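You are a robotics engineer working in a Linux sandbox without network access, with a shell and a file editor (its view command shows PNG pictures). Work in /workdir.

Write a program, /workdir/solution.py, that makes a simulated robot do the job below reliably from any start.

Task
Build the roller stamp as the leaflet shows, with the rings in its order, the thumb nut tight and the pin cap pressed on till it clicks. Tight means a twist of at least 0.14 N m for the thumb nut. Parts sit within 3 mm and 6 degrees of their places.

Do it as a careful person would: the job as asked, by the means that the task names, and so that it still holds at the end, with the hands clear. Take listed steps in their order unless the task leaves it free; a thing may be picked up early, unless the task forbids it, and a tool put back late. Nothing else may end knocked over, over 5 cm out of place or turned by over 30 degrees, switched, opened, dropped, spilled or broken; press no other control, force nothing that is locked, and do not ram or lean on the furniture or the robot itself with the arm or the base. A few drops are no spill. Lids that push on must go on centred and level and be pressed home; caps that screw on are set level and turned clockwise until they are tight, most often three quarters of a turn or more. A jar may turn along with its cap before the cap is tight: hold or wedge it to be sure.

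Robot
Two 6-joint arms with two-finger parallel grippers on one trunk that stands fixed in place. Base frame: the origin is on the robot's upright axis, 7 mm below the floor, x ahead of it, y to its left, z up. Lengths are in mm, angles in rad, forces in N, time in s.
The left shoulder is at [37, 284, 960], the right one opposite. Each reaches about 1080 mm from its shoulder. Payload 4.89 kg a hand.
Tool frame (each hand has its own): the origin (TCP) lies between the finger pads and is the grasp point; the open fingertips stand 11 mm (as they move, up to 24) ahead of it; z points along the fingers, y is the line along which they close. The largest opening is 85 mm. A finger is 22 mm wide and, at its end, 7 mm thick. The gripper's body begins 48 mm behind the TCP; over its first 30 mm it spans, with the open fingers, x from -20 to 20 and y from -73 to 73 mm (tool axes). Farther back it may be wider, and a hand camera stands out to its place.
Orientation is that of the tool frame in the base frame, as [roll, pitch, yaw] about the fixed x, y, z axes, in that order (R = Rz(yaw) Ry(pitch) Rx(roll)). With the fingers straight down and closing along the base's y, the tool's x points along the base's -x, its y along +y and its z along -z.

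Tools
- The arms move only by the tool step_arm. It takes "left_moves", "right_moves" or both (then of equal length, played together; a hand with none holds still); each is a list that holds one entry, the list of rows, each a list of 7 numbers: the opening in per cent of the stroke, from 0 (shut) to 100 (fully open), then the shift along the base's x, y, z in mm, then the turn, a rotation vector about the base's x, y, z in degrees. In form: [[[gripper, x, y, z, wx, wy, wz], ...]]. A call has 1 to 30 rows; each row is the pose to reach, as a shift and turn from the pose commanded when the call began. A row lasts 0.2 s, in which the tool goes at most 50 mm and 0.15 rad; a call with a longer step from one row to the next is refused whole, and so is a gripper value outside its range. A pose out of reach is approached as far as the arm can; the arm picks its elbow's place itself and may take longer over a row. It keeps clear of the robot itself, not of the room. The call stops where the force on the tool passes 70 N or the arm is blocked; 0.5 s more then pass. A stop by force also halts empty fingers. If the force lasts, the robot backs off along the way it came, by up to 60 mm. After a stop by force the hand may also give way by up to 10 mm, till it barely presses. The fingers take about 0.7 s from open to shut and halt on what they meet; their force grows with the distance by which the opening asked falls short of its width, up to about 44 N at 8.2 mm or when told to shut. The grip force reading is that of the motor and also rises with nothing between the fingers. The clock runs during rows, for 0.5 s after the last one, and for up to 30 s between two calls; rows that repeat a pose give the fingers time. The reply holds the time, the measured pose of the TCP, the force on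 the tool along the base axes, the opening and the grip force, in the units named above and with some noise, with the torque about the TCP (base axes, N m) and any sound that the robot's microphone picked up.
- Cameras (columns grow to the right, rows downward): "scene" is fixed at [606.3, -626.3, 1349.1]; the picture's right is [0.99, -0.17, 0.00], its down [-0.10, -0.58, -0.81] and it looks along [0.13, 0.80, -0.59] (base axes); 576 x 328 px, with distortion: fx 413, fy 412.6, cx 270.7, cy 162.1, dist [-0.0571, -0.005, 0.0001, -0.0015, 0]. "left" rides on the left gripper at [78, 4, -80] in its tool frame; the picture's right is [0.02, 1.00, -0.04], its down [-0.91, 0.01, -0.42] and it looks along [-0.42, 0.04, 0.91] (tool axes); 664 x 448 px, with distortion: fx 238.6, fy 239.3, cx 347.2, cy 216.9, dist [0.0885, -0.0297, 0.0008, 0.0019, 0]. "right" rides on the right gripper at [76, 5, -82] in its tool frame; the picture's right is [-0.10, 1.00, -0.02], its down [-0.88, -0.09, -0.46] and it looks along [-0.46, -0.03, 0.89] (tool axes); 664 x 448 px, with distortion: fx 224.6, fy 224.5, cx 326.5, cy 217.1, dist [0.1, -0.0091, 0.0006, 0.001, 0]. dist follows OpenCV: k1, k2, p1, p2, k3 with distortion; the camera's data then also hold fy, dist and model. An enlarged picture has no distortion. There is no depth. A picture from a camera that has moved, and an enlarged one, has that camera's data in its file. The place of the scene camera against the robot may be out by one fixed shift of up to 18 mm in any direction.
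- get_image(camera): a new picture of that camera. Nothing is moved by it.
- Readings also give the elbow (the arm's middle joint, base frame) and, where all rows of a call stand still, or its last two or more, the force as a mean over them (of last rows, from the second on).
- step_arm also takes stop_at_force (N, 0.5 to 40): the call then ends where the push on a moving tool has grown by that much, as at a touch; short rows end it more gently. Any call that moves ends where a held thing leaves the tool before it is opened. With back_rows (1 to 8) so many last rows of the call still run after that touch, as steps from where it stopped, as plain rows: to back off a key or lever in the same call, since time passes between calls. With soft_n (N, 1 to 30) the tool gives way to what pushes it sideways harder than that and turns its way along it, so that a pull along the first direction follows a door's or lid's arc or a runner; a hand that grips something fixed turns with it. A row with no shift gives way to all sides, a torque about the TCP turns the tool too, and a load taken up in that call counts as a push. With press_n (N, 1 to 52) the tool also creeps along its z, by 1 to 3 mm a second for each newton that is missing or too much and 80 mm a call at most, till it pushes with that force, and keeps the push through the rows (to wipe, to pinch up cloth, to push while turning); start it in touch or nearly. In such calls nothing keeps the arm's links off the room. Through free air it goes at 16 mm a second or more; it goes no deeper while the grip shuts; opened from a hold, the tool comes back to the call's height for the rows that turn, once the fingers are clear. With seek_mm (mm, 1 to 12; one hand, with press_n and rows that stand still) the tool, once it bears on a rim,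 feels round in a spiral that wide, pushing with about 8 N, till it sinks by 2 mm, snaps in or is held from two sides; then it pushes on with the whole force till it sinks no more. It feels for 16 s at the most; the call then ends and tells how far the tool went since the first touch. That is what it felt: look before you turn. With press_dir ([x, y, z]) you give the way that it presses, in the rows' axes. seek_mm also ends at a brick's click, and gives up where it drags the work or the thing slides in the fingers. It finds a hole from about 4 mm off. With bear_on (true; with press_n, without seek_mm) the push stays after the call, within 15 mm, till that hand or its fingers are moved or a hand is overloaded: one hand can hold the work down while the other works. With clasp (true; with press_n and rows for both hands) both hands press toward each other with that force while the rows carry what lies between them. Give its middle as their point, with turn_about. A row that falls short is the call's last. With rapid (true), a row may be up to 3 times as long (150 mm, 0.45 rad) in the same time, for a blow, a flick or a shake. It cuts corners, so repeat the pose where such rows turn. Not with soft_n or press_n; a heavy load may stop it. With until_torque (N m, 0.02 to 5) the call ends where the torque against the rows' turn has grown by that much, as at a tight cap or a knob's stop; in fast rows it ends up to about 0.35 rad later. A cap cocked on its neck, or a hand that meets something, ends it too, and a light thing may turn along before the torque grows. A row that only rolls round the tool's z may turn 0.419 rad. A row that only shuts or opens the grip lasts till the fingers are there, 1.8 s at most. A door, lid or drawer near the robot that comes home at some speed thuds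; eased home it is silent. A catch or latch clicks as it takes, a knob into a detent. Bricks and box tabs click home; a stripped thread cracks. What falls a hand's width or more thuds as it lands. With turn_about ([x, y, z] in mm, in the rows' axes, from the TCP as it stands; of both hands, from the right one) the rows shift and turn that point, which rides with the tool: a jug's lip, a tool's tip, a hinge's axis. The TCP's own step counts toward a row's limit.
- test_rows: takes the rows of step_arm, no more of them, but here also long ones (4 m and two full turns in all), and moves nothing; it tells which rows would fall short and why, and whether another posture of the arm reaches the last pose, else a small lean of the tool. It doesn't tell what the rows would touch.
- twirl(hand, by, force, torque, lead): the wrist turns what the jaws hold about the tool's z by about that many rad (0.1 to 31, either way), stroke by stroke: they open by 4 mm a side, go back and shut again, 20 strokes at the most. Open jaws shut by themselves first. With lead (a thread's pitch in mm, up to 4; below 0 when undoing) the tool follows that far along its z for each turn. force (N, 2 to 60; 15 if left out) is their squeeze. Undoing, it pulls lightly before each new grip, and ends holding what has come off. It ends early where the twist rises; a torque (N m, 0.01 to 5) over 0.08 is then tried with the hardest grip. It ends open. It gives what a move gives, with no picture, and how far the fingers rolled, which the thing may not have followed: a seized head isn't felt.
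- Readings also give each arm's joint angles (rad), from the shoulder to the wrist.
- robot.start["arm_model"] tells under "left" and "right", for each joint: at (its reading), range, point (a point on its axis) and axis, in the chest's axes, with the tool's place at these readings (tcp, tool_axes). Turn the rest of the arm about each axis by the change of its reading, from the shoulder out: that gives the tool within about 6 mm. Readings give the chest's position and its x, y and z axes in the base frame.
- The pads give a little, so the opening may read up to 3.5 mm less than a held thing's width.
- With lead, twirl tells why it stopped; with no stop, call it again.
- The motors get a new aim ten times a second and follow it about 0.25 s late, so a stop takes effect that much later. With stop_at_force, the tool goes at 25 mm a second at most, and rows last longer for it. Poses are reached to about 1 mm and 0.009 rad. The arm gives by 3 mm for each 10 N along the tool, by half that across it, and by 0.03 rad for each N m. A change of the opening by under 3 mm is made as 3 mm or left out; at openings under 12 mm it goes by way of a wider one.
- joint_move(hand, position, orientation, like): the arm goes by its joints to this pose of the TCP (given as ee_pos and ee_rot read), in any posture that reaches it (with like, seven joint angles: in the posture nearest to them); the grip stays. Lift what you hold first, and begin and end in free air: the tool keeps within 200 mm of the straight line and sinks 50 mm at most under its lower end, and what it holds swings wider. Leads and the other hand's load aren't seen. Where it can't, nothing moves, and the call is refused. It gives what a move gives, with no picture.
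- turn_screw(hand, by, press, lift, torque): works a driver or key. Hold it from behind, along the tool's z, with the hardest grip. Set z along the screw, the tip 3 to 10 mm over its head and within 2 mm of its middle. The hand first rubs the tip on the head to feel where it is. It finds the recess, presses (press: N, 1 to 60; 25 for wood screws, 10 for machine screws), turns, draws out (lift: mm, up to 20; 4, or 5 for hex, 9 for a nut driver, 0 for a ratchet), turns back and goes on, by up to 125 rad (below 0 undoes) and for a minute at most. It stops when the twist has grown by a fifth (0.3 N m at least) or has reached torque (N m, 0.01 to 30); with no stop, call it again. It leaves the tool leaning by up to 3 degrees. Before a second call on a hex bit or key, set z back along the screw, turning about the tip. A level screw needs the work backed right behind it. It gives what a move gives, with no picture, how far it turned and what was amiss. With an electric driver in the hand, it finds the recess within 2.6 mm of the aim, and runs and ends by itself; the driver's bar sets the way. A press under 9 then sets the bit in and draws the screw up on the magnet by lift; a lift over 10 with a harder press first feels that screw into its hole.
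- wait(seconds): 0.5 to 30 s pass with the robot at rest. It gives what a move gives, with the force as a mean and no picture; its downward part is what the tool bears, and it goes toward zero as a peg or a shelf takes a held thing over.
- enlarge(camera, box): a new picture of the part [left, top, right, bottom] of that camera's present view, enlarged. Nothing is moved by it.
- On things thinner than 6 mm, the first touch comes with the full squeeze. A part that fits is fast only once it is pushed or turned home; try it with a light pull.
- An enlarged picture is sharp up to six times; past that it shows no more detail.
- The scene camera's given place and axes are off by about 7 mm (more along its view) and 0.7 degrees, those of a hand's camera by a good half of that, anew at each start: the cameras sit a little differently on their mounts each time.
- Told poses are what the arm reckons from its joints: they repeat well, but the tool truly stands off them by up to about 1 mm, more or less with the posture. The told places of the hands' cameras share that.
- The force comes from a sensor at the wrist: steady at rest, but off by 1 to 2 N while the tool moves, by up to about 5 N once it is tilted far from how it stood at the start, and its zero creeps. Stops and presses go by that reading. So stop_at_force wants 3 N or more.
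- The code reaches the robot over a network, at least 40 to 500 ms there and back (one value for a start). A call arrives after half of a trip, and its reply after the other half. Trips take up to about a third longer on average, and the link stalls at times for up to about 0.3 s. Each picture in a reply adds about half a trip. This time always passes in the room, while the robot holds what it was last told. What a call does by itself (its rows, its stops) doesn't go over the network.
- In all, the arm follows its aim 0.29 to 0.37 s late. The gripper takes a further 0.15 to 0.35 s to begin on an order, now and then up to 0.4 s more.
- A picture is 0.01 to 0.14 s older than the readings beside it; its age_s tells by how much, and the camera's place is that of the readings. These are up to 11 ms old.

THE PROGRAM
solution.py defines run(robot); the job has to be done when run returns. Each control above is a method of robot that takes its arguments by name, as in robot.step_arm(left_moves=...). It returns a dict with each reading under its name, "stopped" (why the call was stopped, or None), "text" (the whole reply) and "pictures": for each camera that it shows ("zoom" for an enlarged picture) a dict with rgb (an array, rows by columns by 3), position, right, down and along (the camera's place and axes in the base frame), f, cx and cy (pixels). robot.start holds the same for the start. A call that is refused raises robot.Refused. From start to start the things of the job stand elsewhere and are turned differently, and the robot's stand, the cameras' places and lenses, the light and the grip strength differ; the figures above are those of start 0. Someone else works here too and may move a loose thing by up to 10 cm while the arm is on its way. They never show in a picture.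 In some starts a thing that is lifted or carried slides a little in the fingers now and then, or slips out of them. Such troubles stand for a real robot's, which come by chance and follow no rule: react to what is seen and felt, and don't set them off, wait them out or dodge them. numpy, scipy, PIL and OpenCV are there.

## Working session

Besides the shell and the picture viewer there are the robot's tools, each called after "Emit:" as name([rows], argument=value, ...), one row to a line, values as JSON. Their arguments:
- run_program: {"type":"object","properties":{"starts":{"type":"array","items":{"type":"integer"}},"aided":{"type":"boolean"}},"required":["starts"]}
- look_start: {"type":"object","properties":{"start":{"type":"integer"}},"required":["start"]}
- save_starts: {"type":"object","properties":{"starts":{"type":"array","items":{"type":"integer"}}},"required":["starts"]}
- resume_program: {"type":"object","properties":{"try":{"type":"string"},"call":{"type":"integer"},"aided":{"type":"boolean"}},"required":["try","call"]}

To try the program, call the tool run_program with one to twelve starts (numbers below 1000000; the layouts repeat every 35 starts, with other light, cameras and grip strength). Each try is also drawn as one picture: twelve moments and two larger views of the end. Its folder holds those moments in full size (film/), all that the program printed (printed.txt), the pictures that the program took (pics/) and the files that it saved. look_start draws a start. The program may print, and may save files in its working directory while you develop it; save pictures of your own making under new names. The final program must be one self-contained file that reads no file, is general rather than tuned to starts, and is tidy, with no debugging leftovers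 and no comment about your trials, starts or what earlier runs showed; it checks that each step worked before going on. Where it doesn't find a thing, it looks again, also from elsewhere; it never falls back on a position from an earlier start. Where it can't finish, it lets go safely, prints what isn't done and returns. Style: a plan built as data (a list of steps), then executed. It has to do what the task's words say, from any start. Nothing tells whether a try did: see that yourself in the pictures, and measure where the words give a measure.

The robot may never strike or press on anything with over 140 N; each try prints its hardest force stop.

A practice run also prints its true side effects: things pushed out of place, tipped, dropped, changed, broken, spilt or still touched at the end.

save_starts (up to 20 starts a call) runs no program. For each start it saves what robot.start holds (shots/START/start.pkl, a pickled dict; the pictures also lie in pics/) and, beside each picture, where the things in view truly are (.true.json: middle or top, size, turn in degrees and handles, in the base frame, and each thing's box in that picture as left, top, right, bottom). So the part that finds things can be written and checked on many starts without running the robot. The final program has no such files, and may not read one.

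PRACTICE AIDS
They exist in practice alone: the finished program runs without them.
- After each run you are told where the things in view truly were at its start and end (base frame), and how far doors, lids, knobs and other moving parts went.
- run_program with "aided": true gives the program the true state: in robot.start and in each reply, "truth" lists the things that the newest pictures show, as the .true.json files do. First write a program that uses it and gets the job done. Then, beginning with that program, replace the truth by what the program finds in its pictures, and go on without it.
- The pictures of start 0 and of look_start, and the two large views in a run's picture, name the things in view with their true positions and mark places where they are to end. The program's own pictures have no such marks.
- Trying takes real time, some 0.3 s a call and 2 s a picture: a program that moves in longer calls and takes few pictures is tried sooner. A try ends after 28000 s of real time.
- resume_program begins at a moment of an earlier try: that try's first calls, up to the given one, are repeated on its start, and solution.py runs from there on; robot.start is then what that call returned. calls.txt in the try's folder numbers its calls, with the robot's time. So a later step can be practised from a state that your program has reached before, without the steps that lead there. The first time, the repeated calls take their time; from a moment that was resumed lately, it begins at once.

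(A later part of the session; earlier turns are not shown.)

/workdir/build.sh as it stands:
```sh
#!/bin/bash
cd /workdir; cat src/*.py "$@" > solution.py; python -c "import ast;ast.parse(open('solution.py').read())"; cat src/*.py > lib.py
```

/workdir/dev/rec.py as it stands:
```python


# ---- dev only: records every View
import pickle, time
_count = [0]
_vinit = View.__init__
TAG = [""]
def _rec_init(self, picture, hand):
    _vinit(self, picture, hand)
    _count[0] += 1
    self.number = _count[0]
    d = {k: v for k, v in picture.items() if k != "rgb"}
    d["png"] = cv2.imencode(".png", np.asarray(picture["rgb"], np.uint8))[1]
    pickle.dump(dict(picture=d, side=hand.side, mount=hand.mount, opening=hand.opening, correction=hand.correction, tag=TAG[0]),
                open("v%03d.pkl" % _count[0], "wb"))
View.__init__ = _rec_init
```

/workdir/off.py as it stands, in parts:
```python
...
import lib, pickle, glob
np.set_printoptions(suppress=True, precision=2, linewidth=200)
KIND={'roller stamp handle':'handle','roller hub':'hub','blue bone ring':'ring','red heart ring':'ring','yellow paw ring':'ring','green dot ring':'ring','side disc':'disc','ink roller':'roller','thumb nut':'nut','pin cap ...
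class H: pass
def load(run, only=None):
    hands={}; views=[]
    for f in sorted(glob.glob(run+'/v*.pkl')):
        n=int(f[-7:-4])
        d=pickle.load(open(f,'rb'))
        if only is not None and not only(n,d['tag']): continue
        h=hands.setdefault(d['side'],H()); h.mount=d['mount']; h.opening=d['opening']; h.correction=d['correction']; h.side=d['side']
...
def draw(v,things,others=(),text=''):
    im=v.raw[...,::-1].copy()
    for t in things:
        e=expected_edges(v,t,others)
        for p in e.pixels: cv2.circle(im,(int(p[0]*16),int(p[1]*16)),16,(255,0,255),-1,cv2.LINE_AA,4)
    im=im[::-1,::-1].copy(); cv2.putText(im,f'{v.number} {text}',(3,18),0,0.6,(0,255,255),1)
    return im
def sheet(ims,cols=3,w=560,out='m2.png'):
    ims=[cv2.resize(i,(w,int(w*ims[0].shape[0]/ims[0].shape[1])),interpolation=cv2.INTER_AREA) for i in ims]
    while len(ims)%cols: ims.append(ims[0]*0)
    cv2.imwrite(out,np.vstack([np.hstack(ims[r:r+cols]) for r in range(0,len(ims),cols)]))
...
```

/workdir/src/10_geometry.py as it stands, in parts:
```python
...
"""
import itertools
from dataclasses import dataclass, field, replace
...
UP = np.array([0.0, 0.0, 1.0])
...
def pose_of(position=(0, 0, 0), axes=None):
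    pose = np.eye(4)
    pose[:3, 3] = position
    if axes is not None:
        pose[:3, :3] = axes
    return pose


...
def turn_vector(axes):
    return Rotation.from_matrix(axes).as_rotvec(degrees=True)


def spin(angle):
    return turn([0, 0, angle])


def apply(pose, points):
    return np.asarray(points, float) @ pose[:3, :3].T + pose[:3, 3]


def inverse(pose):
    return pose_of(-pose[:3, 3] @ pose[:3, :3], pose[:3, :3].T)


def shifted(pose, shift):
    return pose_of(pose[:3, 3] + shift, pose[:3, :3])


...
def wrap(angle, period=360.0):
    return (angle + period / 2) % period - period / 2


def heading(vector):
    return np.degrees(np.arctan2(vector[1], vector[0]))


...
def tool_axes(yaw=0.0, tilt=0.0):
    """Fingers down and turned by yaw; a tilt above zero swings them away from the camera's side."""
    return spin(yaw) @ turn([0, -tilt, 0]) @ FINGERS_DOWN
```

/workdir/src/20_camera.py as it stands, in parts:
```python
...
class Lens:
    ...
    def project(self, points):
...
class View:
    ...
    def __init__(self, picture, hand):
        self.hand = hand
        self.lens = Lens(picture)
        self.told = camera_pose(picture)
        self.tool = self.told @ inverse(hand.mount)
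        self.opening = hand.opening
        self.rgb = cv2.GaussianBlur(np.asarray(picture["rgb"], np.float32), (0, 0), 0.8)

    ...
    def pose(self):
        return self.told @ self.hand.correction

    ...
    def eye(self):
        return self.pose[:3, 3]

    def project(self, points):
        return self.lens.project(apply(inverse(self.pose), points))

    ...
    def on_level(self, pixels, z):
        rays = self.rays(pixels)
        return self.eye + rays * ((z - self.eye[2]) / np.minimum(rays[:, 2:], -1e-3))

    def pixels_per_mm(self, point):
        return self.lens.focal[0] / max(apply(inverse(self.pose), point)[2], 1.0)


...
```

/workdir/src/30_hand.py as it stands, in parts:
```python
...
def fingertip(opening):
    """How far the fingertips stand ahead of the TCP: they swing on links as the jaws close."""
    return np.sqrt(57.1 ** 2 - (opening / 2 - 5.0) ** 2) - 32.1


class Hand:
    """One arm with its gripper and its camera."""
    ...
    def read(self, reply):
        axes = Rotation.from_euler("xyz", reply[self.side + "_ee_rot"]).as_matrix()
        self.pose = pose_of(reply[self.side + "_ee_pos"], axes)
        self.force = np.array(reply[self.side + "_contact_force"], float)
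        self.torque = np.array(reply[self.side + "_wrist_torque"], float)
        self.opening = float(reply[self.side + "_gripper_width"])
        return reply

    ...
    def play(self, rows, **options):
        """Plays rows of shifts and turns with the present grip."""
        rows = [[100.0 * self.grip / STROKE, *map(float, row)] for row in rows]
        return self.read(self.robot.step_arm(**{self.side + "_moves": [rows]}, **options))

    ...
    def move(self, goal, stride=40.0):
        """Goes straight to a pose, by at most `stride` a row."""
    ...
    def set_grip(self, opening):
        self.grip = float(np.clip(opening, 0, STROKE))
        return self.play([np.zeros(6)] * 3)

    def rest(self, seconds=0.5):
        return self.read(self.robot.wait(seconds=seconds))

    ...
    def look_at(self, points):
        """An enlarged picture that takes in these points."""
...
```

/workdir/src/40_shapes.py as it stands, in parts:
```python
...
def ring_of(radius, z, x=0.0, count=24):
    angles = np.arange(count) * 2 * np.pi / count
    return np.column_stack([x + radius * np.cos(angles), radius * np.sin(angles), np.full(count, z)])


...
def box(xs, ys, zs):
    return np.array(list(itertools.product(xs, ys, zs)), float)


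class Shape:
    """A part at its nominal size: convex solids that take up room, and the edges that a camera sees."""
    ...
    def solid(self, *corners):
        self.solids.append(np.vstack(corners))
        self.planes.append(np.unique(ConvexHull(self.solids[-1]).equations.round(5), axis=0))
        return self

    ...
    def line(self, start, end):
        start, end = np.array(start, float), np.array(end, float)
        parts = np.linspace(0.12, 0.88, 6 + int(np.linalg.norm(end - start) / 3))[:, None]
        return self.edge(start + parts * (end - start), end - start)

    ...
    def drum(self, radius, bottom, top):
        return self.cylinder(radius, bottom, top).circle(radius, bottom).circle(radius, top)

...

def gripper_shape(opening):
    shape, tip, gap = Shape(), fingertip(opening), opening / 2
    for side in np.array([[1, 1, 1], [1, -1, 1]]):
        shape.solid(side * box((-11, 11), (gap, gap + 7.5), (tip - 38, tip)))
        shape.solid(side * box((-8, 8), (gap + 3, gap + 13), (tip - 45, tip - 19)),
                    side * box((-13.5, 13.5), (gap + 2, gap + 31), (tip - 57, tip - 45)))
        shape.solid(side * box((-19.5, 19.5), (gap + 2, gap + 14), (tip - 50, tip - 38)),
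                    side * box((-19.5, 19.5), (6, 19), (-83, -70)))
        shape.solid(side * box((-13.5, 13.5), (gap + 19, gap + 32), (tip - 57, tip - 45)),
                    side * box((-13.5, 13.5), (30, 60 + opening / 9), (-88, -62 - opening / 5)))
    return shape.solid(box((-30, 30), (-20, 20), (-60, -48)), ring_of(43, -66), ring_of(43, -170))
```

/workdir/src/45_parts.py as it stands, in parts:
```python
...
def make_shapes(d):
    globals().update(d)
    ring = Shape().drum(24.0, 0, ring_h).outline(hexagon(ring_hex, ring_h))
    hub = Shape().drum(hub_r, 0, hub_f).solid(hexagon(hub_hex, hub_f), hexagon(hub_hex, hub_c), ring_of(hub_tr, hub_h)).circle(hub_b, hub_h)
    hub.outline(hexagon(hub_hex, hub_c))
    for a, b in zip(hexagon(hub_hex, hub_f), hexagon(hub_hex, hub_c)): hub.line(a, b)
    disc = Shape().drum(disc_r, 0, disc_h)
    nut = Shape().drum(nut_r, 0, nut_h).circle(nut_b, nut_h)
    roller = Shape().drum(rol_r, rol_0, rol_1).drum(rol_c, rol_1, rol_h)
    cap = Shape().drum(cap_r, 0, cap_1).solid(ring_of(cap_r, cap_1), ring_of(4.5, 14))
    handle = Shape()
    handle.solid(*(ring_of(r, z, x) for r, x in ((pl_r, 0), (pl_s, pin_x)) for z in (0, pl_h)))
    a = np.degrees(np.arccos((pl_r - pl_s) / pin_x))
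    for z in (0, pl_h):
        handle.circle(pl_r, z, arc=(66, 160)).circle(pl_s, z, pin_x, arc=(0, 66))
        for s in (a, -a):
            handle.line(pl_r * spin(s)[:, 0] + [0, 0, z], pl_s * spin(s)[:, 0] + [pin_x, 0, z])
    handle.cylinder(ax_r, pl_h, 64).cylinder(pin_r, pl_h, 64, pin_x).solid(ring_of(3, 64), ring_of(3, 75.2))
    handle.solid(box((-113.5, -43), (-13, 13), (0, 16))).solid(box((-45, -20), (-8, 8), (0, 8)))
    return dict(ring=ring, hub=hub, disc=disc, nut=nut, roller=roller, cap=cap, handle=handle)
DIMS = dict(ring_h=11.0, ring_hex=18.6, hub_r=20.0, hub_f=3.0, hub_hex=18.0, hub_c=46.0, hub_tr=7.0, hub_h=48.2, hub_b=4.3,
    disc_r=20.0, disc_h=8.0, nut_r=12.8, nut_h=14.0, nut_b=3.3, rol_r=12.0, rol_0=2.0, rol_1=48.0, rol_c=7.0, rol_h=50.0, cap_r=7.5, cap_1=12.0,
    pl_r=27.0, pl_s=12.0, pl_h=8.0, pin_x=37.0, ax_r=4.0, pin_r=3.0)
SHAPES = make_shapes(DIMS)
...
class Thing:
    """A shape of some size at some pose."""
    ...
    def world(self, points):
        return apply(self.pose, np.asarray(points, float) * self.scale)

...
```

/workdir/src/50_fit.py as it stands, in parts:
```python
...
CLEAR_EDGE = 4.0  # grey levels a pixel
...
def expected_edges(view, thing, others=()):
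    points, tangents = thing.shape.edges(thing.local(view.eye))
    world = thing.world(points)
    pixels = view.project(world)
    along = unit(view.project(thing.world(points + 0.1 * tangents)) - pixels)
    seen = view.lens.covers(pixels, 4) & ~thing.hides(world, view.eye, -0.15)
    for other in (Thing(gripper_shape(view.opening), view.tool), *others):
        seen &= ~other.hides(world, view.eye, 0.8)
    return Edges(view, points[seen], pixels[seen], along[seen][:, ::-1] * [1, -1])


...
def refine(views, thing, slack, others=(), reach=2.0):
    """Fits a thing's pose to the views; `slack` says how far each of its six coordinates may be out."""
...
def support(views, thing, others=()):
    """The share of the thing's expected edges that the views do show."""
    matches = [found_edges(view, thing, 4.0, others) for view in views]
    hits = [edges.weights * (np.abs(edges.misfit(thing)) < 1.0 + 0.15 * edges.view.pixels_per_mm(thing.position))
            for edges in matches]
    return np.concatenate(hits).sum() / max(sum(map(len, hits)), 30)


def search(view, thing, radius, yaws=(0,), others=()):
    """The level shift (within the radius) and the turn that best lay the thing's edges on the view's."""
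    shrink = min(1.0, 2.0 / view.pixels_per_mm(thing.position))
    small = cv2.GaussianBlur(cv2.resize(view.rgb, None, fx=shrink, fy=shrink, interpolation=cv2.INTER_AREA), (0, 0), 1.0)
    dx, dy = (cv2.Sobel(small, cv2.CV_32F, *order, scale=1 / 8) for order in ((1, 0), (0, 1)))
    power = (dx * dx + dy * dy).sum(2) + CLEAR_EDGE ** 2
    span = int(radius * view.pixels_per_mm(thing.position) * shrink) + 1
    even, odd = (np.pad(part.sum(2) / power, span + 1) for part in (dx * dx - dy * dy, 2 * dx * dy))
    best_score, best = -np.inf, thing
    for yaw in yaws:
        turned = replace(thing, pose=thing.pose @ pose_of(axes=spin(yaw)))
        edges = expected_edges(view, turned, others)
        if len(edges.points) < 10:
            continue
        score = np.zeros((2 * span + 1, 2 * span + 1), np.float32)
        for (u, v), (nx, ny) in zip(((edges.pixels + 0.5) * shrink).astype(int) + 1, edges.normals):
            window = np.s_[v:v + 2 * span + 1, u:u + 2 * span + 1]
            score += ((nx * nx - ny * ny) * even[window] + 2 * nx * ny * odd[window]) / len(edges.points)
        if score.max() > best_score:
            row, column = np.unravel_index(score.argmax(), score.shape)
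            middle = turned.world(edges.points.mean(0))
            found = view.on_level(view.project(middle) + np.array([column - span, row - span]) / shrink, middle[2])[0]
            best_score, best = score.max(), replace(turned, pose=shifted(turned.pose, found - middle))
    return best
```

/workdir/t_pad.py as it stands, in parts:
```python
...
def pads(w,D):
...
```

View /workdir/m2.png

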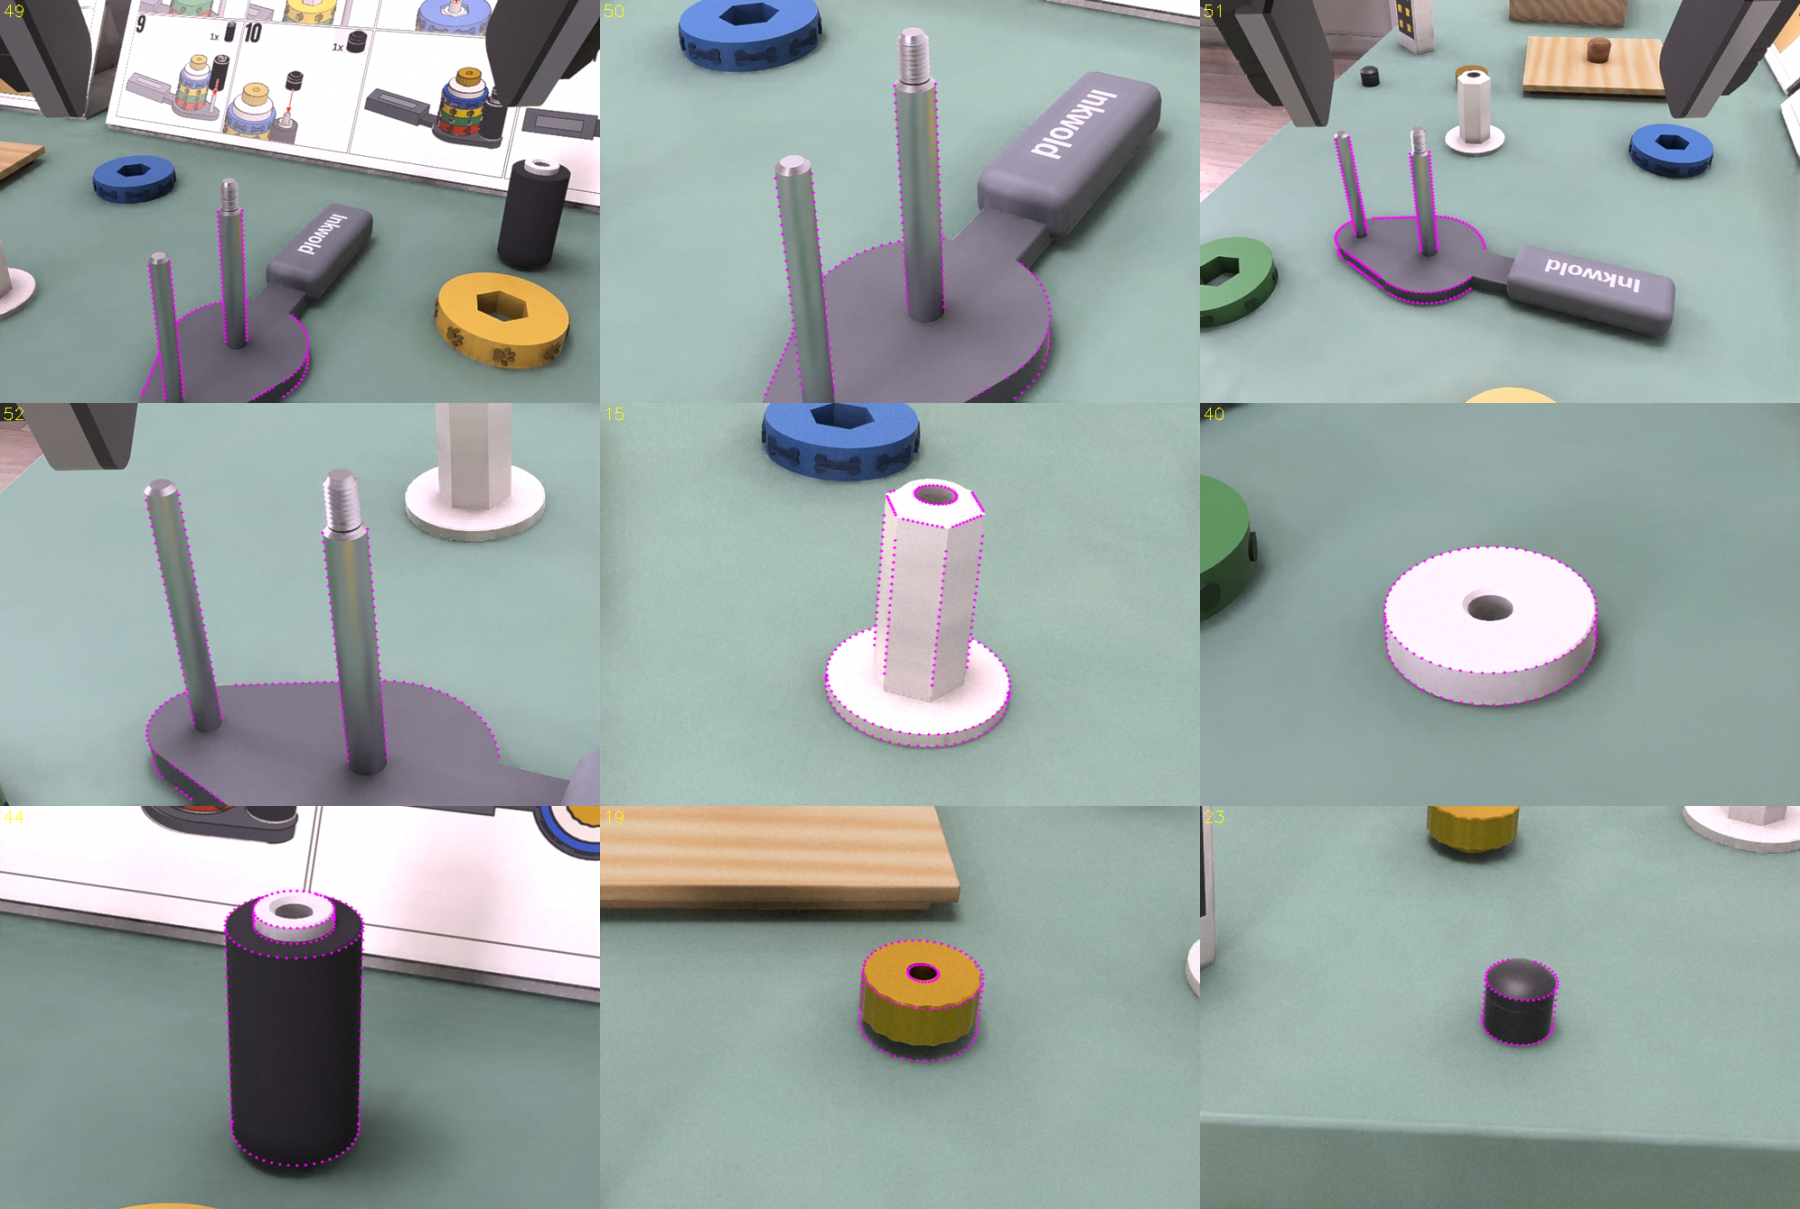

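```bash
cd /workdir; python - <<'E'
import re
s=open('src/30_hand.py').read()
s=s.replace("(opening / 2 - 5.0) ** 2) - 32.1","(opening / 2 - 5.7) ** 2) - 32.7")
open('src/30_hand.py','w').write(s)
s=open('src/40_shapes.py').read()
s=s[:s.index("def gripper_shape")]+'''def gripper_shape(opening):
    """Fingers, links, palm and camera, in the tool frame."""
    shape, tip, gap = Shape(), fingertip(opening), opening / 2
    for side in np.array([[1, 1, 1], [1, -1, 1]]):
        shape.solid(side * box((-11, 11), (gap, gap + 7), (tip - 38, tip - 8)), side * box((-9, 9), (gap, gap + 7), (tip,)))
        shape.solid(side * box((-7, 7), (gap + 3, gap + 14), (tip - 45, tip - 6)))
        shape.solid(side * box((-19.5, 19.5), (gap + 1, gap + 14), (tip - 50, tip - 37)),
                    side * box((-19.5, 19.5), (6, 19), (-83, -70)))
        shape.solid(side * box((-13.5, 13.5), (gap + 8, gap + 32), (tip - 57, tip - 43)),
                    side * box((-13.5, 13.5), (30, 60 + opening / 9), (-88, -62 - opening / 5)))
    shape.solid(box((-15, 15), (-20, 20), (-48,)), box((-15, 15), (-42, 42), (-66, -95)))
    shape.solid(ring_of(43, -90), ring_of(43, -200))
    shape.solid(box((-54, -30), (-20, 20), (-117, -78)))
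    return shape.solid(box((62, 102), (-20, 20), (-116, -90)), box((30, 70), (-8, 8), (-116, -96)))


def pads_shape(opening):
    """The sharp edges of the two finger pads that the hand's own camera sees."""
    shape, tip, gap = Shape(), fingertip(opening), opening / 2 + 0.22
    rubber, back, heel, taper = gap + 1.56, gap + 6.64, tip - 37.55, tip - 8
    lines = [((11, rubber, heel), (11, rubber, taper)), ((11, back, heel), (11, back, taper)),
             ((11, rubber, heel), (11, back, heel)), ((8.55, gap, tip), (8.55, back, tip)),
             ((-11, gap, heel), (-11, gap, taper)), ((-8.55, gap, tip), (8.55, gap, tip)),
             ((-11, gap, heel), (-11, rubber, heel)), ((-11, gap, heel), (11, gap, heel))]
    for side, (start, end) in itertools.product(np.array([[1, 1, 1], [1, -1, 1]]), lines):
        shape.line(side * start, side * end)
    return shape
'''
open('src/40_shapes.py','w').write(s)
s=open('src/50_fit.py').read()
s=s.replace('''    for other in (Thing(gripper_shape(view.opening), view.tool), *others):
        seen &=''','''    for other in (*others, view.gripper) if thing.shape.solids else ():
        seen &=''')
s+='''

def calibrate(hand):
    """Finds how the camera truly sits on the hand, from where it sees the open finger pads."""
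    hand.correction = np.eye(4)
    shape = pads_shape(hand.opening)
    margins = box((-9, 9), (-9, 9), (0,))
    views = [hand.look_at(apply(hand.pose, (half[:, None] + margins).reshape(-1, 3))) for half in np.split(shape.points, 2)]
    for view in views:
        view.rgb = 255 * (view.rgb / 255) ** 0.6
        view.told, view.tool = views[0].told, views[0].tool
    told = Thing(shape, views[0].tool)
    shifts = box(*[np.arange(-14, 14.1, 0.7)] * 3)
    shifts = shifts[np.linalg.norm(shifts, axis=1) < 16]
    score = 0
    for view in views:
        edges, directions = expected_edges(view, told), EdgeDirections(view, 2.0 / view.pixels_per_mm(told.position))
        for point, normal in zip(told.world(edges.points), edges.normals):
            score = score + directions.agreement(view.project(point + shifts), normal)
    fits = [refine(views, replace(told, pose=shifted(told.pose, shift)), (8, 8, 8, 1, 1, 1), reach=0.8)
            for shift in shifts[np.argsort(-score)[:5]]]
    seen = max(fits, key=lambda fit: support(views, fit))
    quality = support(views, seen)
    hand.correction = inverse(views[0].told) @ told.pose @ inverse(seen.pose) @ views[0].told
    return quality
'''
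a=s.index("def search("); b=s.index("def calibrate")
s=s[:a]+'''class EdgeDirections:
    """A view's edges, shrunk and softened, for trying a shape in many places at once."""

    def __init__(self, view, shrink=1.0):
        self.shrink = min(shrink, 1.0)
        small = cv2.resize(view.rgb, None, fx=self.shrink, fy=self.shrink, interpolation=cv2.INTER_AREA)
        small = cv2.GaussianBlur(small, (0, 0), 0.8)
        dx, dy = (cv2.Sobel(small, cv2.CV_32F, *order, scale=1 / 8) for order in ((1, 0), (0, 1)))
        power = (dx * dx + dy * dy).sum(2) + CLEAR_EDGE ** 2
        self.doubled = np.pad(((dx + 1j * dy) ** 2).sum(2) / power, 1)

    def agreement(self, pixels, normals):
        """Near 1 where the view has an edge with that normal, 0 where it has none, -1 where it has one across."""
        cells = np.clip((pixels + 0.5) * self.shrink + 1, 0, np.array(self.doubled.shape[::-1]) - 1).astype(int)
        return (self.doubled[cells[..., 1], cells[..., 0]] * (normals[..., 0] - 1j * normals[..., 1]) ** 2).real


def search(view, thing, radius, yaws=(0,), others=()):
    """The level shift (within the radius) and the turn that best lay the thing's edges on the view's."""
    density = view.pixels_per_mm(thing.position)
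    directions = EdgeDirections(view, min(2.0, 40 / radius) / density)
    steps = np.arange(-radius * density, radius * density, 1 / directions.shrink)
    shifts = np.stack(np.meshgrid(steps, steps), -1).reshape(-1, 2)
    best_score, best = -np.inf, thing
    for yaw in yaws:
        turned = replace(thing, pose=thing.pose @ pose_of(axes=spin(yaw)))
        edges = expected_edges(view, turned, others)
        if len(edges.points) < 10:
            continue
        score = directions.agreement(edges.pixels + shifts[:, None], edges.normals).mean(1)
        if score.max() > best_score:
            middle = turned.world(edges.points.mean(0))
            found = view.on_level(view.project(middle) + shifts[score.argmax()], middle[2])[0]
            best_score, best = score.max(), replace(turned, pose=shifted(turned.pose, found - middle))
    return best


'''+s[b:]
open('src/50_fit.py','w').write(s)
s=open('src/20_camera.py').read()
s=s.replace("        self.opening = hand.opening\n","        self.gripper = Thing(gripper_shape(round(hand.opening)), self.tool)\n")
open('src/20_camera.py','w').write(s)
s=open('src/40_shapes.py').read()
s=s.replace("def gripper_shape","@functools.cache\ndef gripper_shape")
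open('src/40_shapes.py','w').write(s)
s=open('src/10_geometry.py').read()
s=s.replace("import itertools","import functools\nimport itertools")
open('src/10_geometry.py','w').write(s)
s=open('src/45_parts.py').read()
s=s.replace("drum(nut_r, 0, nut_h)","drum(nut_r, nut_0, nut_h)").replace("nut_r=12.8, nut_h=14.0","nut_0=4.0, nut_r=12.8, nut_h=13.5").replace("disc_h=8.0","disc_h=7.3").replace("rol_0=2.0, rol_1=48.0, rol_c=7.0, rol_h=50.0","rol_0=3.0, rol_1=46.5, rol_c=7.0, rol_h=49.5").replace("pl_s=12.0, pl_h=8.0, pin_x=37.0","pl_s=13.0, pl_h=7.3, pin_x=37.7").replace("cap_1=12.0","cap_1=11.6")
open('src/45_parts.py','w').write(s)
s=open('dev/rec.py').read()
s+='''
np.set_printoptions(suppress=True, precision=2, linewidth=200)
def log(*a):
    with open("log.txt", "a") as f: print("[v%d]" % _count[0], *[round(float(x), 3) if isinstance(x, (float, np.floating)) else x for x in a], file=f)
def desc(p):
    return f"{p[:3,3]} yaw {heading(p[:3,0]):.1f} tilt {p[:2,2]*57.3}"
def ball(c, r):
    return np.array(c) + r * np.vstack([np.eye(3), -np.eye(3)])
'''
open('dev/rec.py','w').write(s)
E
cat > dev/show.py <<'E'

KIND={'roller hub':'hub','side disc':'disc','ink roller':'roller','thumb nut':'nut','pin cap':'cap','green dot ring':'ring'}
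GR=dict(hub=(18,28),disc=(40,1.5),roller=(24,28),nut=(26,4),cap=(15,2),ring=(48,1.5))
def run(robot):
    hands = [Hand(robot, s) for s in ("left", "right")]
    T = {t["name"]: t for t in robot.start["truth"]}
    zt = T["roller hub"]["foot_top_z"][0]; s = T["roller stamp handle"]["size"][0] / 162.5
    park = lambda h: h.move(pose_of([520, 400 * h.sign, 1020], tool_axes()))
    for h in hands: park(h); TAG[0] = "pads"; log(calibrate(h), h.correction[:3, 3], turn_vector(h.correction[:3, :3]))
    for n, k in KIND.items():
        c = np.array([*T[n]["centre"][:2], zt])
        h, o = sorted(hands, key=lambda g: np.linalg.norm(c - g.shoulder))
        th = Thing(SHAPES[k], pose_of(c, spin(T[n]["yaw"])), s)
        yaw = wrap(T[n]["yaw"], 60) if k == "hub" else 0
        h.move(pose_of(c + [0, 0, 130], tool_axes(yaw))); TAG[0] = "pick " + k
        v = h.look_at(ball(c + [0, 0, 20], 45)); th = refine([v], search(v, th, 8), (5, 5, 1, 0, 0, 5)); log(k, desc(th.pose), c, support([v], th))
        w = GR[k][0] * s
        h.set_grip(w + 16)
        h.move(pose_of(th.position + [0, 0, GR[k][1] + fingertip(w)], tool_axes(yaw)), 15)
        h.set_grip(w - 5); h.rest(); r = h.rest(); log(w, h.opening, r[h.side + "_finger_force"], h.force)
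        held = inverse(h.pose) @ th.pose
        h.move(shifted(h.pose, UP * 150), 20)
        h.move(pose_of([680, 40 * h.sign, 1010], tool_axes(0)))
        th.pose = h.pose @ held; TAG[0] = "held " + k
        v = h.look_at(th.world(th.shape.corners)); t2 = refine([v], th, (2, 2, 2, 1, 3, 3), reach=1); log("held", desc(held), "|", desc(inverse(v.tool) @ t2.pose), support([v], t2)); log("POSE", k, t2.pose.tolist())
        TAG[0] = "side " + k
        for tilt in (65, 100):
            R = tool_axes(-75 * o.sign, tilt); cam = R @ o.mount[:3, :3]
            o.move(pose_of(t2.position - 190 * cam[:, 2] - R @ o.mount[:3, 3], R)); o.look_at(t2.world(th.shape.corners))
        o.move(shifted(o.pose, [0, 100 * o.sign, 50])); park(o)
        h.move(pose_of(c + [0, 0, 150], tool_axes(yaw)))
        h.move(pose_of(c + [0, 0, GR[k][1] + fingertip(w) + 6], tool_axes(yaw)), 15)
        r = h.play([[0, 0, -i, 0, 0, 0] for i in range(1, 13)], stop_at_force=4); log(r["stopped"], h.force, (h.pose @ held)[:3, 3]); h.rest(); log(h.force, (h.pose @ held)[:3, 3])
        h.set_grip(w + 16); h.move(pose_of(c + [0, 0, 150], tool_axes(yaw)), 15); h.set_grip(85); park(h)
E
./build.sh dev/rec.py dev/show.py
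```

```text
(no output)
```

Emit:
run_program(starts=[24], aided=true)

```text
start 24: the program crashed; ended at 34 s after 21 calls; force stops 0; side effects: roller hub is still touched; baby tee is still touched; picture: runs/008_start24/film.png
truly, at the start (base frame, mm): roller stamp handle middle [764.0, -36.0, 779.0], turned 168.0 degrees; roller hub middle [738.0, 97.0, 765.0], turned 60.0 degrees; red heart ring middle [758.0, -228.0, 746.0], turned 62.0 degrees; green dot ring middle [635.0, -59.0, 746.0], turned -120.0 degrees; yellow paw ring middle [784.0, -128.0, 746.0], turned -177.0 degrees; blue bone ring middle [870.0, 92.0, 746.0], turned 123.0 degrees; side disc middle [628.0, -140.0, 744.0], turned 27.0 degrees; ink roller middle [845.0, -140.0, 766.0], turned 101.0 degrees; thumb nut middle [722.0, 188.0, 747.0], turned -1.0 degrees; pin cap middle [632.0, 186.0, 747.0], turned -138.0 degrees; battery lamp middle [652.0, 277.0, 774.0], turned -49.0 degrees; light box lid middle [828.0, 231.0, 754.0], turned -89.0 degrees; yellow baby t-shirt middle [762.0, -448.0, 762.0], its own corners (two of the hem, then the upper outer ends) [[730.0, -493.0, 741.0], [705.0, -430.0, 741.0], [737.0, -398.0, 741.0], [821.0, -533.0, 741.0]], the middle of its top edge [757.0, -419.0, 770.0], 28% lying open; light box case middle [806.0, 417.0, 784.0], turned -97.0 degrees
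truly, at the end (base frame, mm): roller stamp handle middle [764.0, -36.0, 779.0], turned 168.0 degrees; roller hub middle [682.0, 40.0, 982.0], turned 61.0 degrees; red heart ring middle [758.0, -228.0, 746.0], turned 62.0 degrees; green dot ring middle [635.0, -59.0, 746.0], turned -120.0 degrees; yellow paw ring middle [784.0, -128.0, 746.0], turned -177.0 degrees; blue bone ring middle [870.0, 92.0, 746.0], turned 123.0 degrees; side disc middle [628.0, -140.0, 744.0], turned 27.0 degrees; ink roller middle [845.0, -140.0, 766.0], turned 101.0 degrees; thumb nut middle [722.0, 188.0, 747.0], turned -1.0 degrees; pin cap middle [632.0, 186.0, 747.0], turned -138.0 degrees; battery lamp middle [652.0, 277.0, 774.0], turned -49.0 degrees; light box lid middle [828.0, 231.0, 754.0], turned -89.0 degrees; leaflet middle [1024.0, -47.0, 869.0], turned -99.0 degrees; yellow baby t-shirt middle [764.0, -449.0, 762.0], its own corners (two of the hem, then the upper outer ends) [[730.0, -493.0, 741.0], [706.0, -431.0, 741.0], [742.0, -397.0, 741.0], [821.0, -533.0, 741.0]], the middle of its top edge [760.0, -418.0, 770.0], 28% lying open
Traceback (most recent call last):
  File "solution.py", line 645, in run
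    o.move(shifted(o.pose, [0, 100 * o.sign, 50])); park(o)
    ~~~~~~^^^^^^^^^^^^^^^^^^^^^^^^^^^^^^^^^^^^^^^^
  File "solution.py", line 254, in move
    raise Setback(f"the {self.side} hand did not arrive: {reply['stopped']}")
<run_path>.Setback: the right hand did not arrive: None
```

```bash
cd /workdir; cat runs/008_start24/log.txt | cut -c1-200; python - <<'E'
s=open('dev/show.py').read()
a=s.index("        h.move(pose_of([680, 40"); b=s.index("        h.move(pose_of(c + [0, 0, 150], tool_axes(yaw)))\n")
s=s[:a]+'''        h.move(pose_of([680, 40 * h.sign, 1050], tool_axes(75 * o.sign)))
        th.pose = h.pose @ held; TAG[0] = "held " + k
        v = h.look_at(th.world(th.shape.corners)); t2 = refine([v], th, (2, 2, 2, 1, 3, 3), reach=1); log("held", desc(held), "|", desc(inverse(v.tool) @ t2.pose), support([v], t2)); log("POSE", k, t2.pose.tolist())
        TAG[0] = "side " + k
        R = tool_axes(-75 * o.sign, 62); cam = R @ o.mount[:3, :3]
        o.move(pose_of(t2.position + UP * 10 - 200 * cam[:, 2] - R @ o.mount[:3, 3], R)); o.look_at(t2.world(th.shape.corners))
        h.move(pose_of(h.pose[:3, 3] - UP * 20, tool_axes(75 * o.sign, 50))); t2.pose = h.pose @ held; o.look_at(t2.world(th.shape.corners))
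        o.move(shifted(o.pose, [0, 100 * o.sign, 0])); park(o)
'''+s[b:]
open('dev/show.py','w').write(s)
E
./build.sh dev/rec.py dev/show.py
```

```text
[v2] 0.991 [ 4.62 -4.02 -3.93] [-0.35 -0.16 -0.03]
[v4] 0.994 [ 0.45  0.67 -9.23] [-0.26  0.02  0.19]
[v5] hub [737.87  96.1  740.46] yaw 60.6 tilt [0. 0.] [738.  97. 740.] 0.925
[v5] 18.942 18.8 22.3 [-0.1  0.   0.7]
[v6] held [-0.77  0.28 52.54] yaw 119.3 tilt [ 0.   -0.09] | [-1.24 -0.19 51.73] yaw 119.7 tilt [0.71 0.32] 0.946
[v6] POSE hub [[0.4890712938315862, -0.8721827046885388, -0.010324688473926001, 681.488454817521], [0.8722360187324947, 0.48908270092741074, 0.001561819207303539, 40.082448780621576], [0.0036874348246
```

Emit:
run_program(starts=[24], aided=true)

```text
start 24: the program crashed; ended at 297 s after 139 calls; force stops 0; side effects: none; picture: runs/009_start24/film.png
truly, at the start (base frame, mm): roller stamp handle middle [764.0, -36.0, 779.0], turned 168.0 degrees; roller hub middle [738.0, 97.0, 765.0], turned 60.0 degrees; red heart ring middle [758.0, -228.0, 746.0], turned 62.0 degrees; green dot ring middle [635.0, -59.0, 746.0], turned -120.0 degrees; yellow paw ring middle [784.0, -128.0, 746.0], turned -177.0 degrees; blue bone ring middle [870.0, 92.0, 746.0], turned 123.0 degrees; side disc middle [628.0, -140.0, 744.0], turned 27.0 degrees; ink roller middle [845.0, -140.0, 766.0], turned 101.0 degrees; thumb nut middle [722.0, 188.0, 747.0], turned -1.0 degrees; pin cap middle [632.0, 186.0, 747.0], turned -138.0 degrees; battery lamp middle [652.0, 277.0, 774.0], turned -49.0 degrees; light box lid middle [828.0, 231.0, 754.0], turned -89.0 degrees; yellow baby t-shirt middle [762.0, -448.0, 762.0], its own corners (two of the hem, then the upper outer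 ends) [[730.0, -493.0, 741.0], [705.0, -430.0, 741.0], [737.0, -398.0, 741.0], [821.0, -533.0, 741.0]], the middle of its top edge [757.0, -419.0, 770.0], 28% lying open; light box case middle [806.0, 417.0, 784.0], turned -97.0 degrees
truly, at the end (base frame, mm): roller stamp handle middle [764.0, -36.0, 779.0], turned 168.0 degrees; roller hub middle [738.0, 98.0, 765.0], turned 61.0 degrees; red heart ring middle [758.0, -228.0, 746.0], turned 62.0 degrees; green dot ring middle [710.0, -28.0, 775.0], turned -81.0 degrees; yellow paw ring middle [784.0, -128.0, 746.0], turned -177.0 degrees; blue bone ring middle [870.0, 92.0, 746.0], turned 123.0 degrees; side disc middle [627.0, -141.0, 744.0], turned 27.0 degrees; ink roller middle [843.0, -140.0, 766.0], turned 101.0 degrees; thumb nut middle [669.0, 157.0, 747.0], turned -1.0 degrees; pin cap middle [633.0, 186.0, 747.0], turned -138.0 degrees; battery lamp middle [652.0, 277.0, 774.0], turned -49.0 degrees; leaflet middle [1024.0, -47.0, 869.0], turned -99.0 degrees; light box lid middle [828.0, 231.0, 754.0], turned -89.0 degrees
Traceback (most recent call last):
  File "solution.py", line 644, in run
    h.move(pose_of(h.pose[:3, 3] - UP * 20, tool_axes(75 * o.sign, 50))); t2.pose = h.pose @ held; o.look_at(t2.world(th.shape.corners))
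    ~~~~~~^^^^^^^^^^^^^^^^^^^^^^^^^^^^^^^^^^^^^^^^^^^^^^^^^^^^^^^^^^^^^^
  File "solution.py", line 254, in move
    raise Setback(f"the {self.side} hand did not arrive: {reply['stopped']}")
<run_path>.Setback: the right hand did not arrive: stopped in row 5 (right hand): the held thing left the tool; the commanded pose is now the measured one
```

```bash
cd /workdir; grep -v POSE runs/009_start24/log.txt | cut -c1-170 | tail -n +3; python - <<'E'
from off import *
views,hands,T=load('runs/009_start24')
ims=[]
for k in('hub','disc','roller','cap','ring'):
    vs=[v for v in views if v.tag in('held '+k,'side '+k)]
    for v in vs: v.raw=(255*(v.raw/255)**0.8).astype(np.uint8); ims.append(draw(v,[]))
sheet(ims,5,360)
E
```

```text
[v5] hub [738.2   96.12 740.45] yaw 60.5 tilt [0. 0.] [738.  97. 740.] 0.948
[v5] 18.942 18.8 21.7 [0.7 1.  0. ]
[v6] held [-0.21 -0.69 52.45] yaw 119.4 tilt [ 0.11 -0.21] | [-0.24 -1.22 52.07] yaw 118.9 tilt [ 0.16 -0.37] 0.428
[v8] stopped in row 9 (left hand): the force on the tool changed by as much as was asked; the commanded pose now lies on the row's line, as far along as the tool got [1.1
[v8] [0.7 0.8 0.8] [738.41  96.42 740.55]
[v9] disc [ 628. -140.  740.] yaw 27.0 tilt [0. 0.] [ 628. -140.  740.] 0.0
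[v9] 42.092 42.0 18.2 [-1.  -0.6  0.1]
[v10] held [ 0.    0.06 24.4 ] yaw 153.1 tilt [ 0.   -0.15] | [-0.34  0.08 24.36] yaw 153.0 tilt [ 0.16 -0.27] 0.0
[v12] stopped in row 8 (right hand): the force on the tool changed by as much as was asked; the commanded pose now lies on the row's line, as far along as the tool got [-
[v12] [-0.9  0.   0.6] [ 627.98 -140.    739.9 ]
[v13] roller [ 845. -140.  740.] yaw 101.0 tilt [0. 0.] [ 845. -140.  740.] 0.0
[v13] 25.255 25.2 18.4 [-0.1  0.2  0. ]
[v14] held [ 0.36  0.11 52.5 ] yaw 79.3 tilt [-0.17  0.21] | [ 0.32  0.22 51.99] yaw 79.1 tilt [-0.07  0.16] 0.0
[v16] stopped in row 6 (right hand): the force on the tool changed by as much as was asked; the commanded pose now lies on the row's line, as far along as the tool got [-
[v16] [-0.5 -0.9  0.1] [ 844.35 -139.88  743.4 ]
[v17] nut [722.28 187.71 739.81] yaw -2.0 tilt [0. 0.] [722. 188. 740.] 0.775
[v17] 27.36 22.1 0.0 [-0.1  0.7 -0.1]
[v18] held [ 0.6   0.16 27.89] yaw -178.1 tilt [-0.17  0.09] | [ 0.67  0.11 28.62] yaw -178.0 tilt [-0.35  0.64] 0.19
[v20] stopped in row 12 (left hand): the force on the tool changed by as much as was asked; the commanded pose now lies on the row's line, as far along as the tool got [-
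[v20] [-0.2  0.2  0.7] [721.5  188.21 736.61]
[v21] cap [632.68 186.16 740.07] yaw -138.0 tilt [0. 0.] [632. 186. 740.] 0.939
[v21] 15.785 15.6 22.3 [-0.4  0.7  0.2]
[v22] held [-0.58  0.02 26.43] yaw -42.1 tilt [0.   0.09] | [-0.6  -0.04 25.88] yaw -42.0 tilt [-0.01  0.11] 0.968
[v24] stopped in row 9 (left hand): the force on the tool changed by as much as was asked; the commanded pose now lies on the row's line, as far along as the tool got [-0
[v24] [0.  0.3 0.2] [633.15 185.82 739.97]
[v25] ring [635. -59. 740.] yaw -120.0 tilt [0. 0.] [635. -59. 740.] 0.0
[v25] 50.511 51.1 21.9 [-0.5 -1.   0. ]
[v26] held [ 0.25  0.01 23.2 ] yaw -60.1 tilt [ 0.11 -0.02] | [-0.22  0.04 23.39] yaw -60.2 tilt [ 0.27 -0.12] 0.0
```

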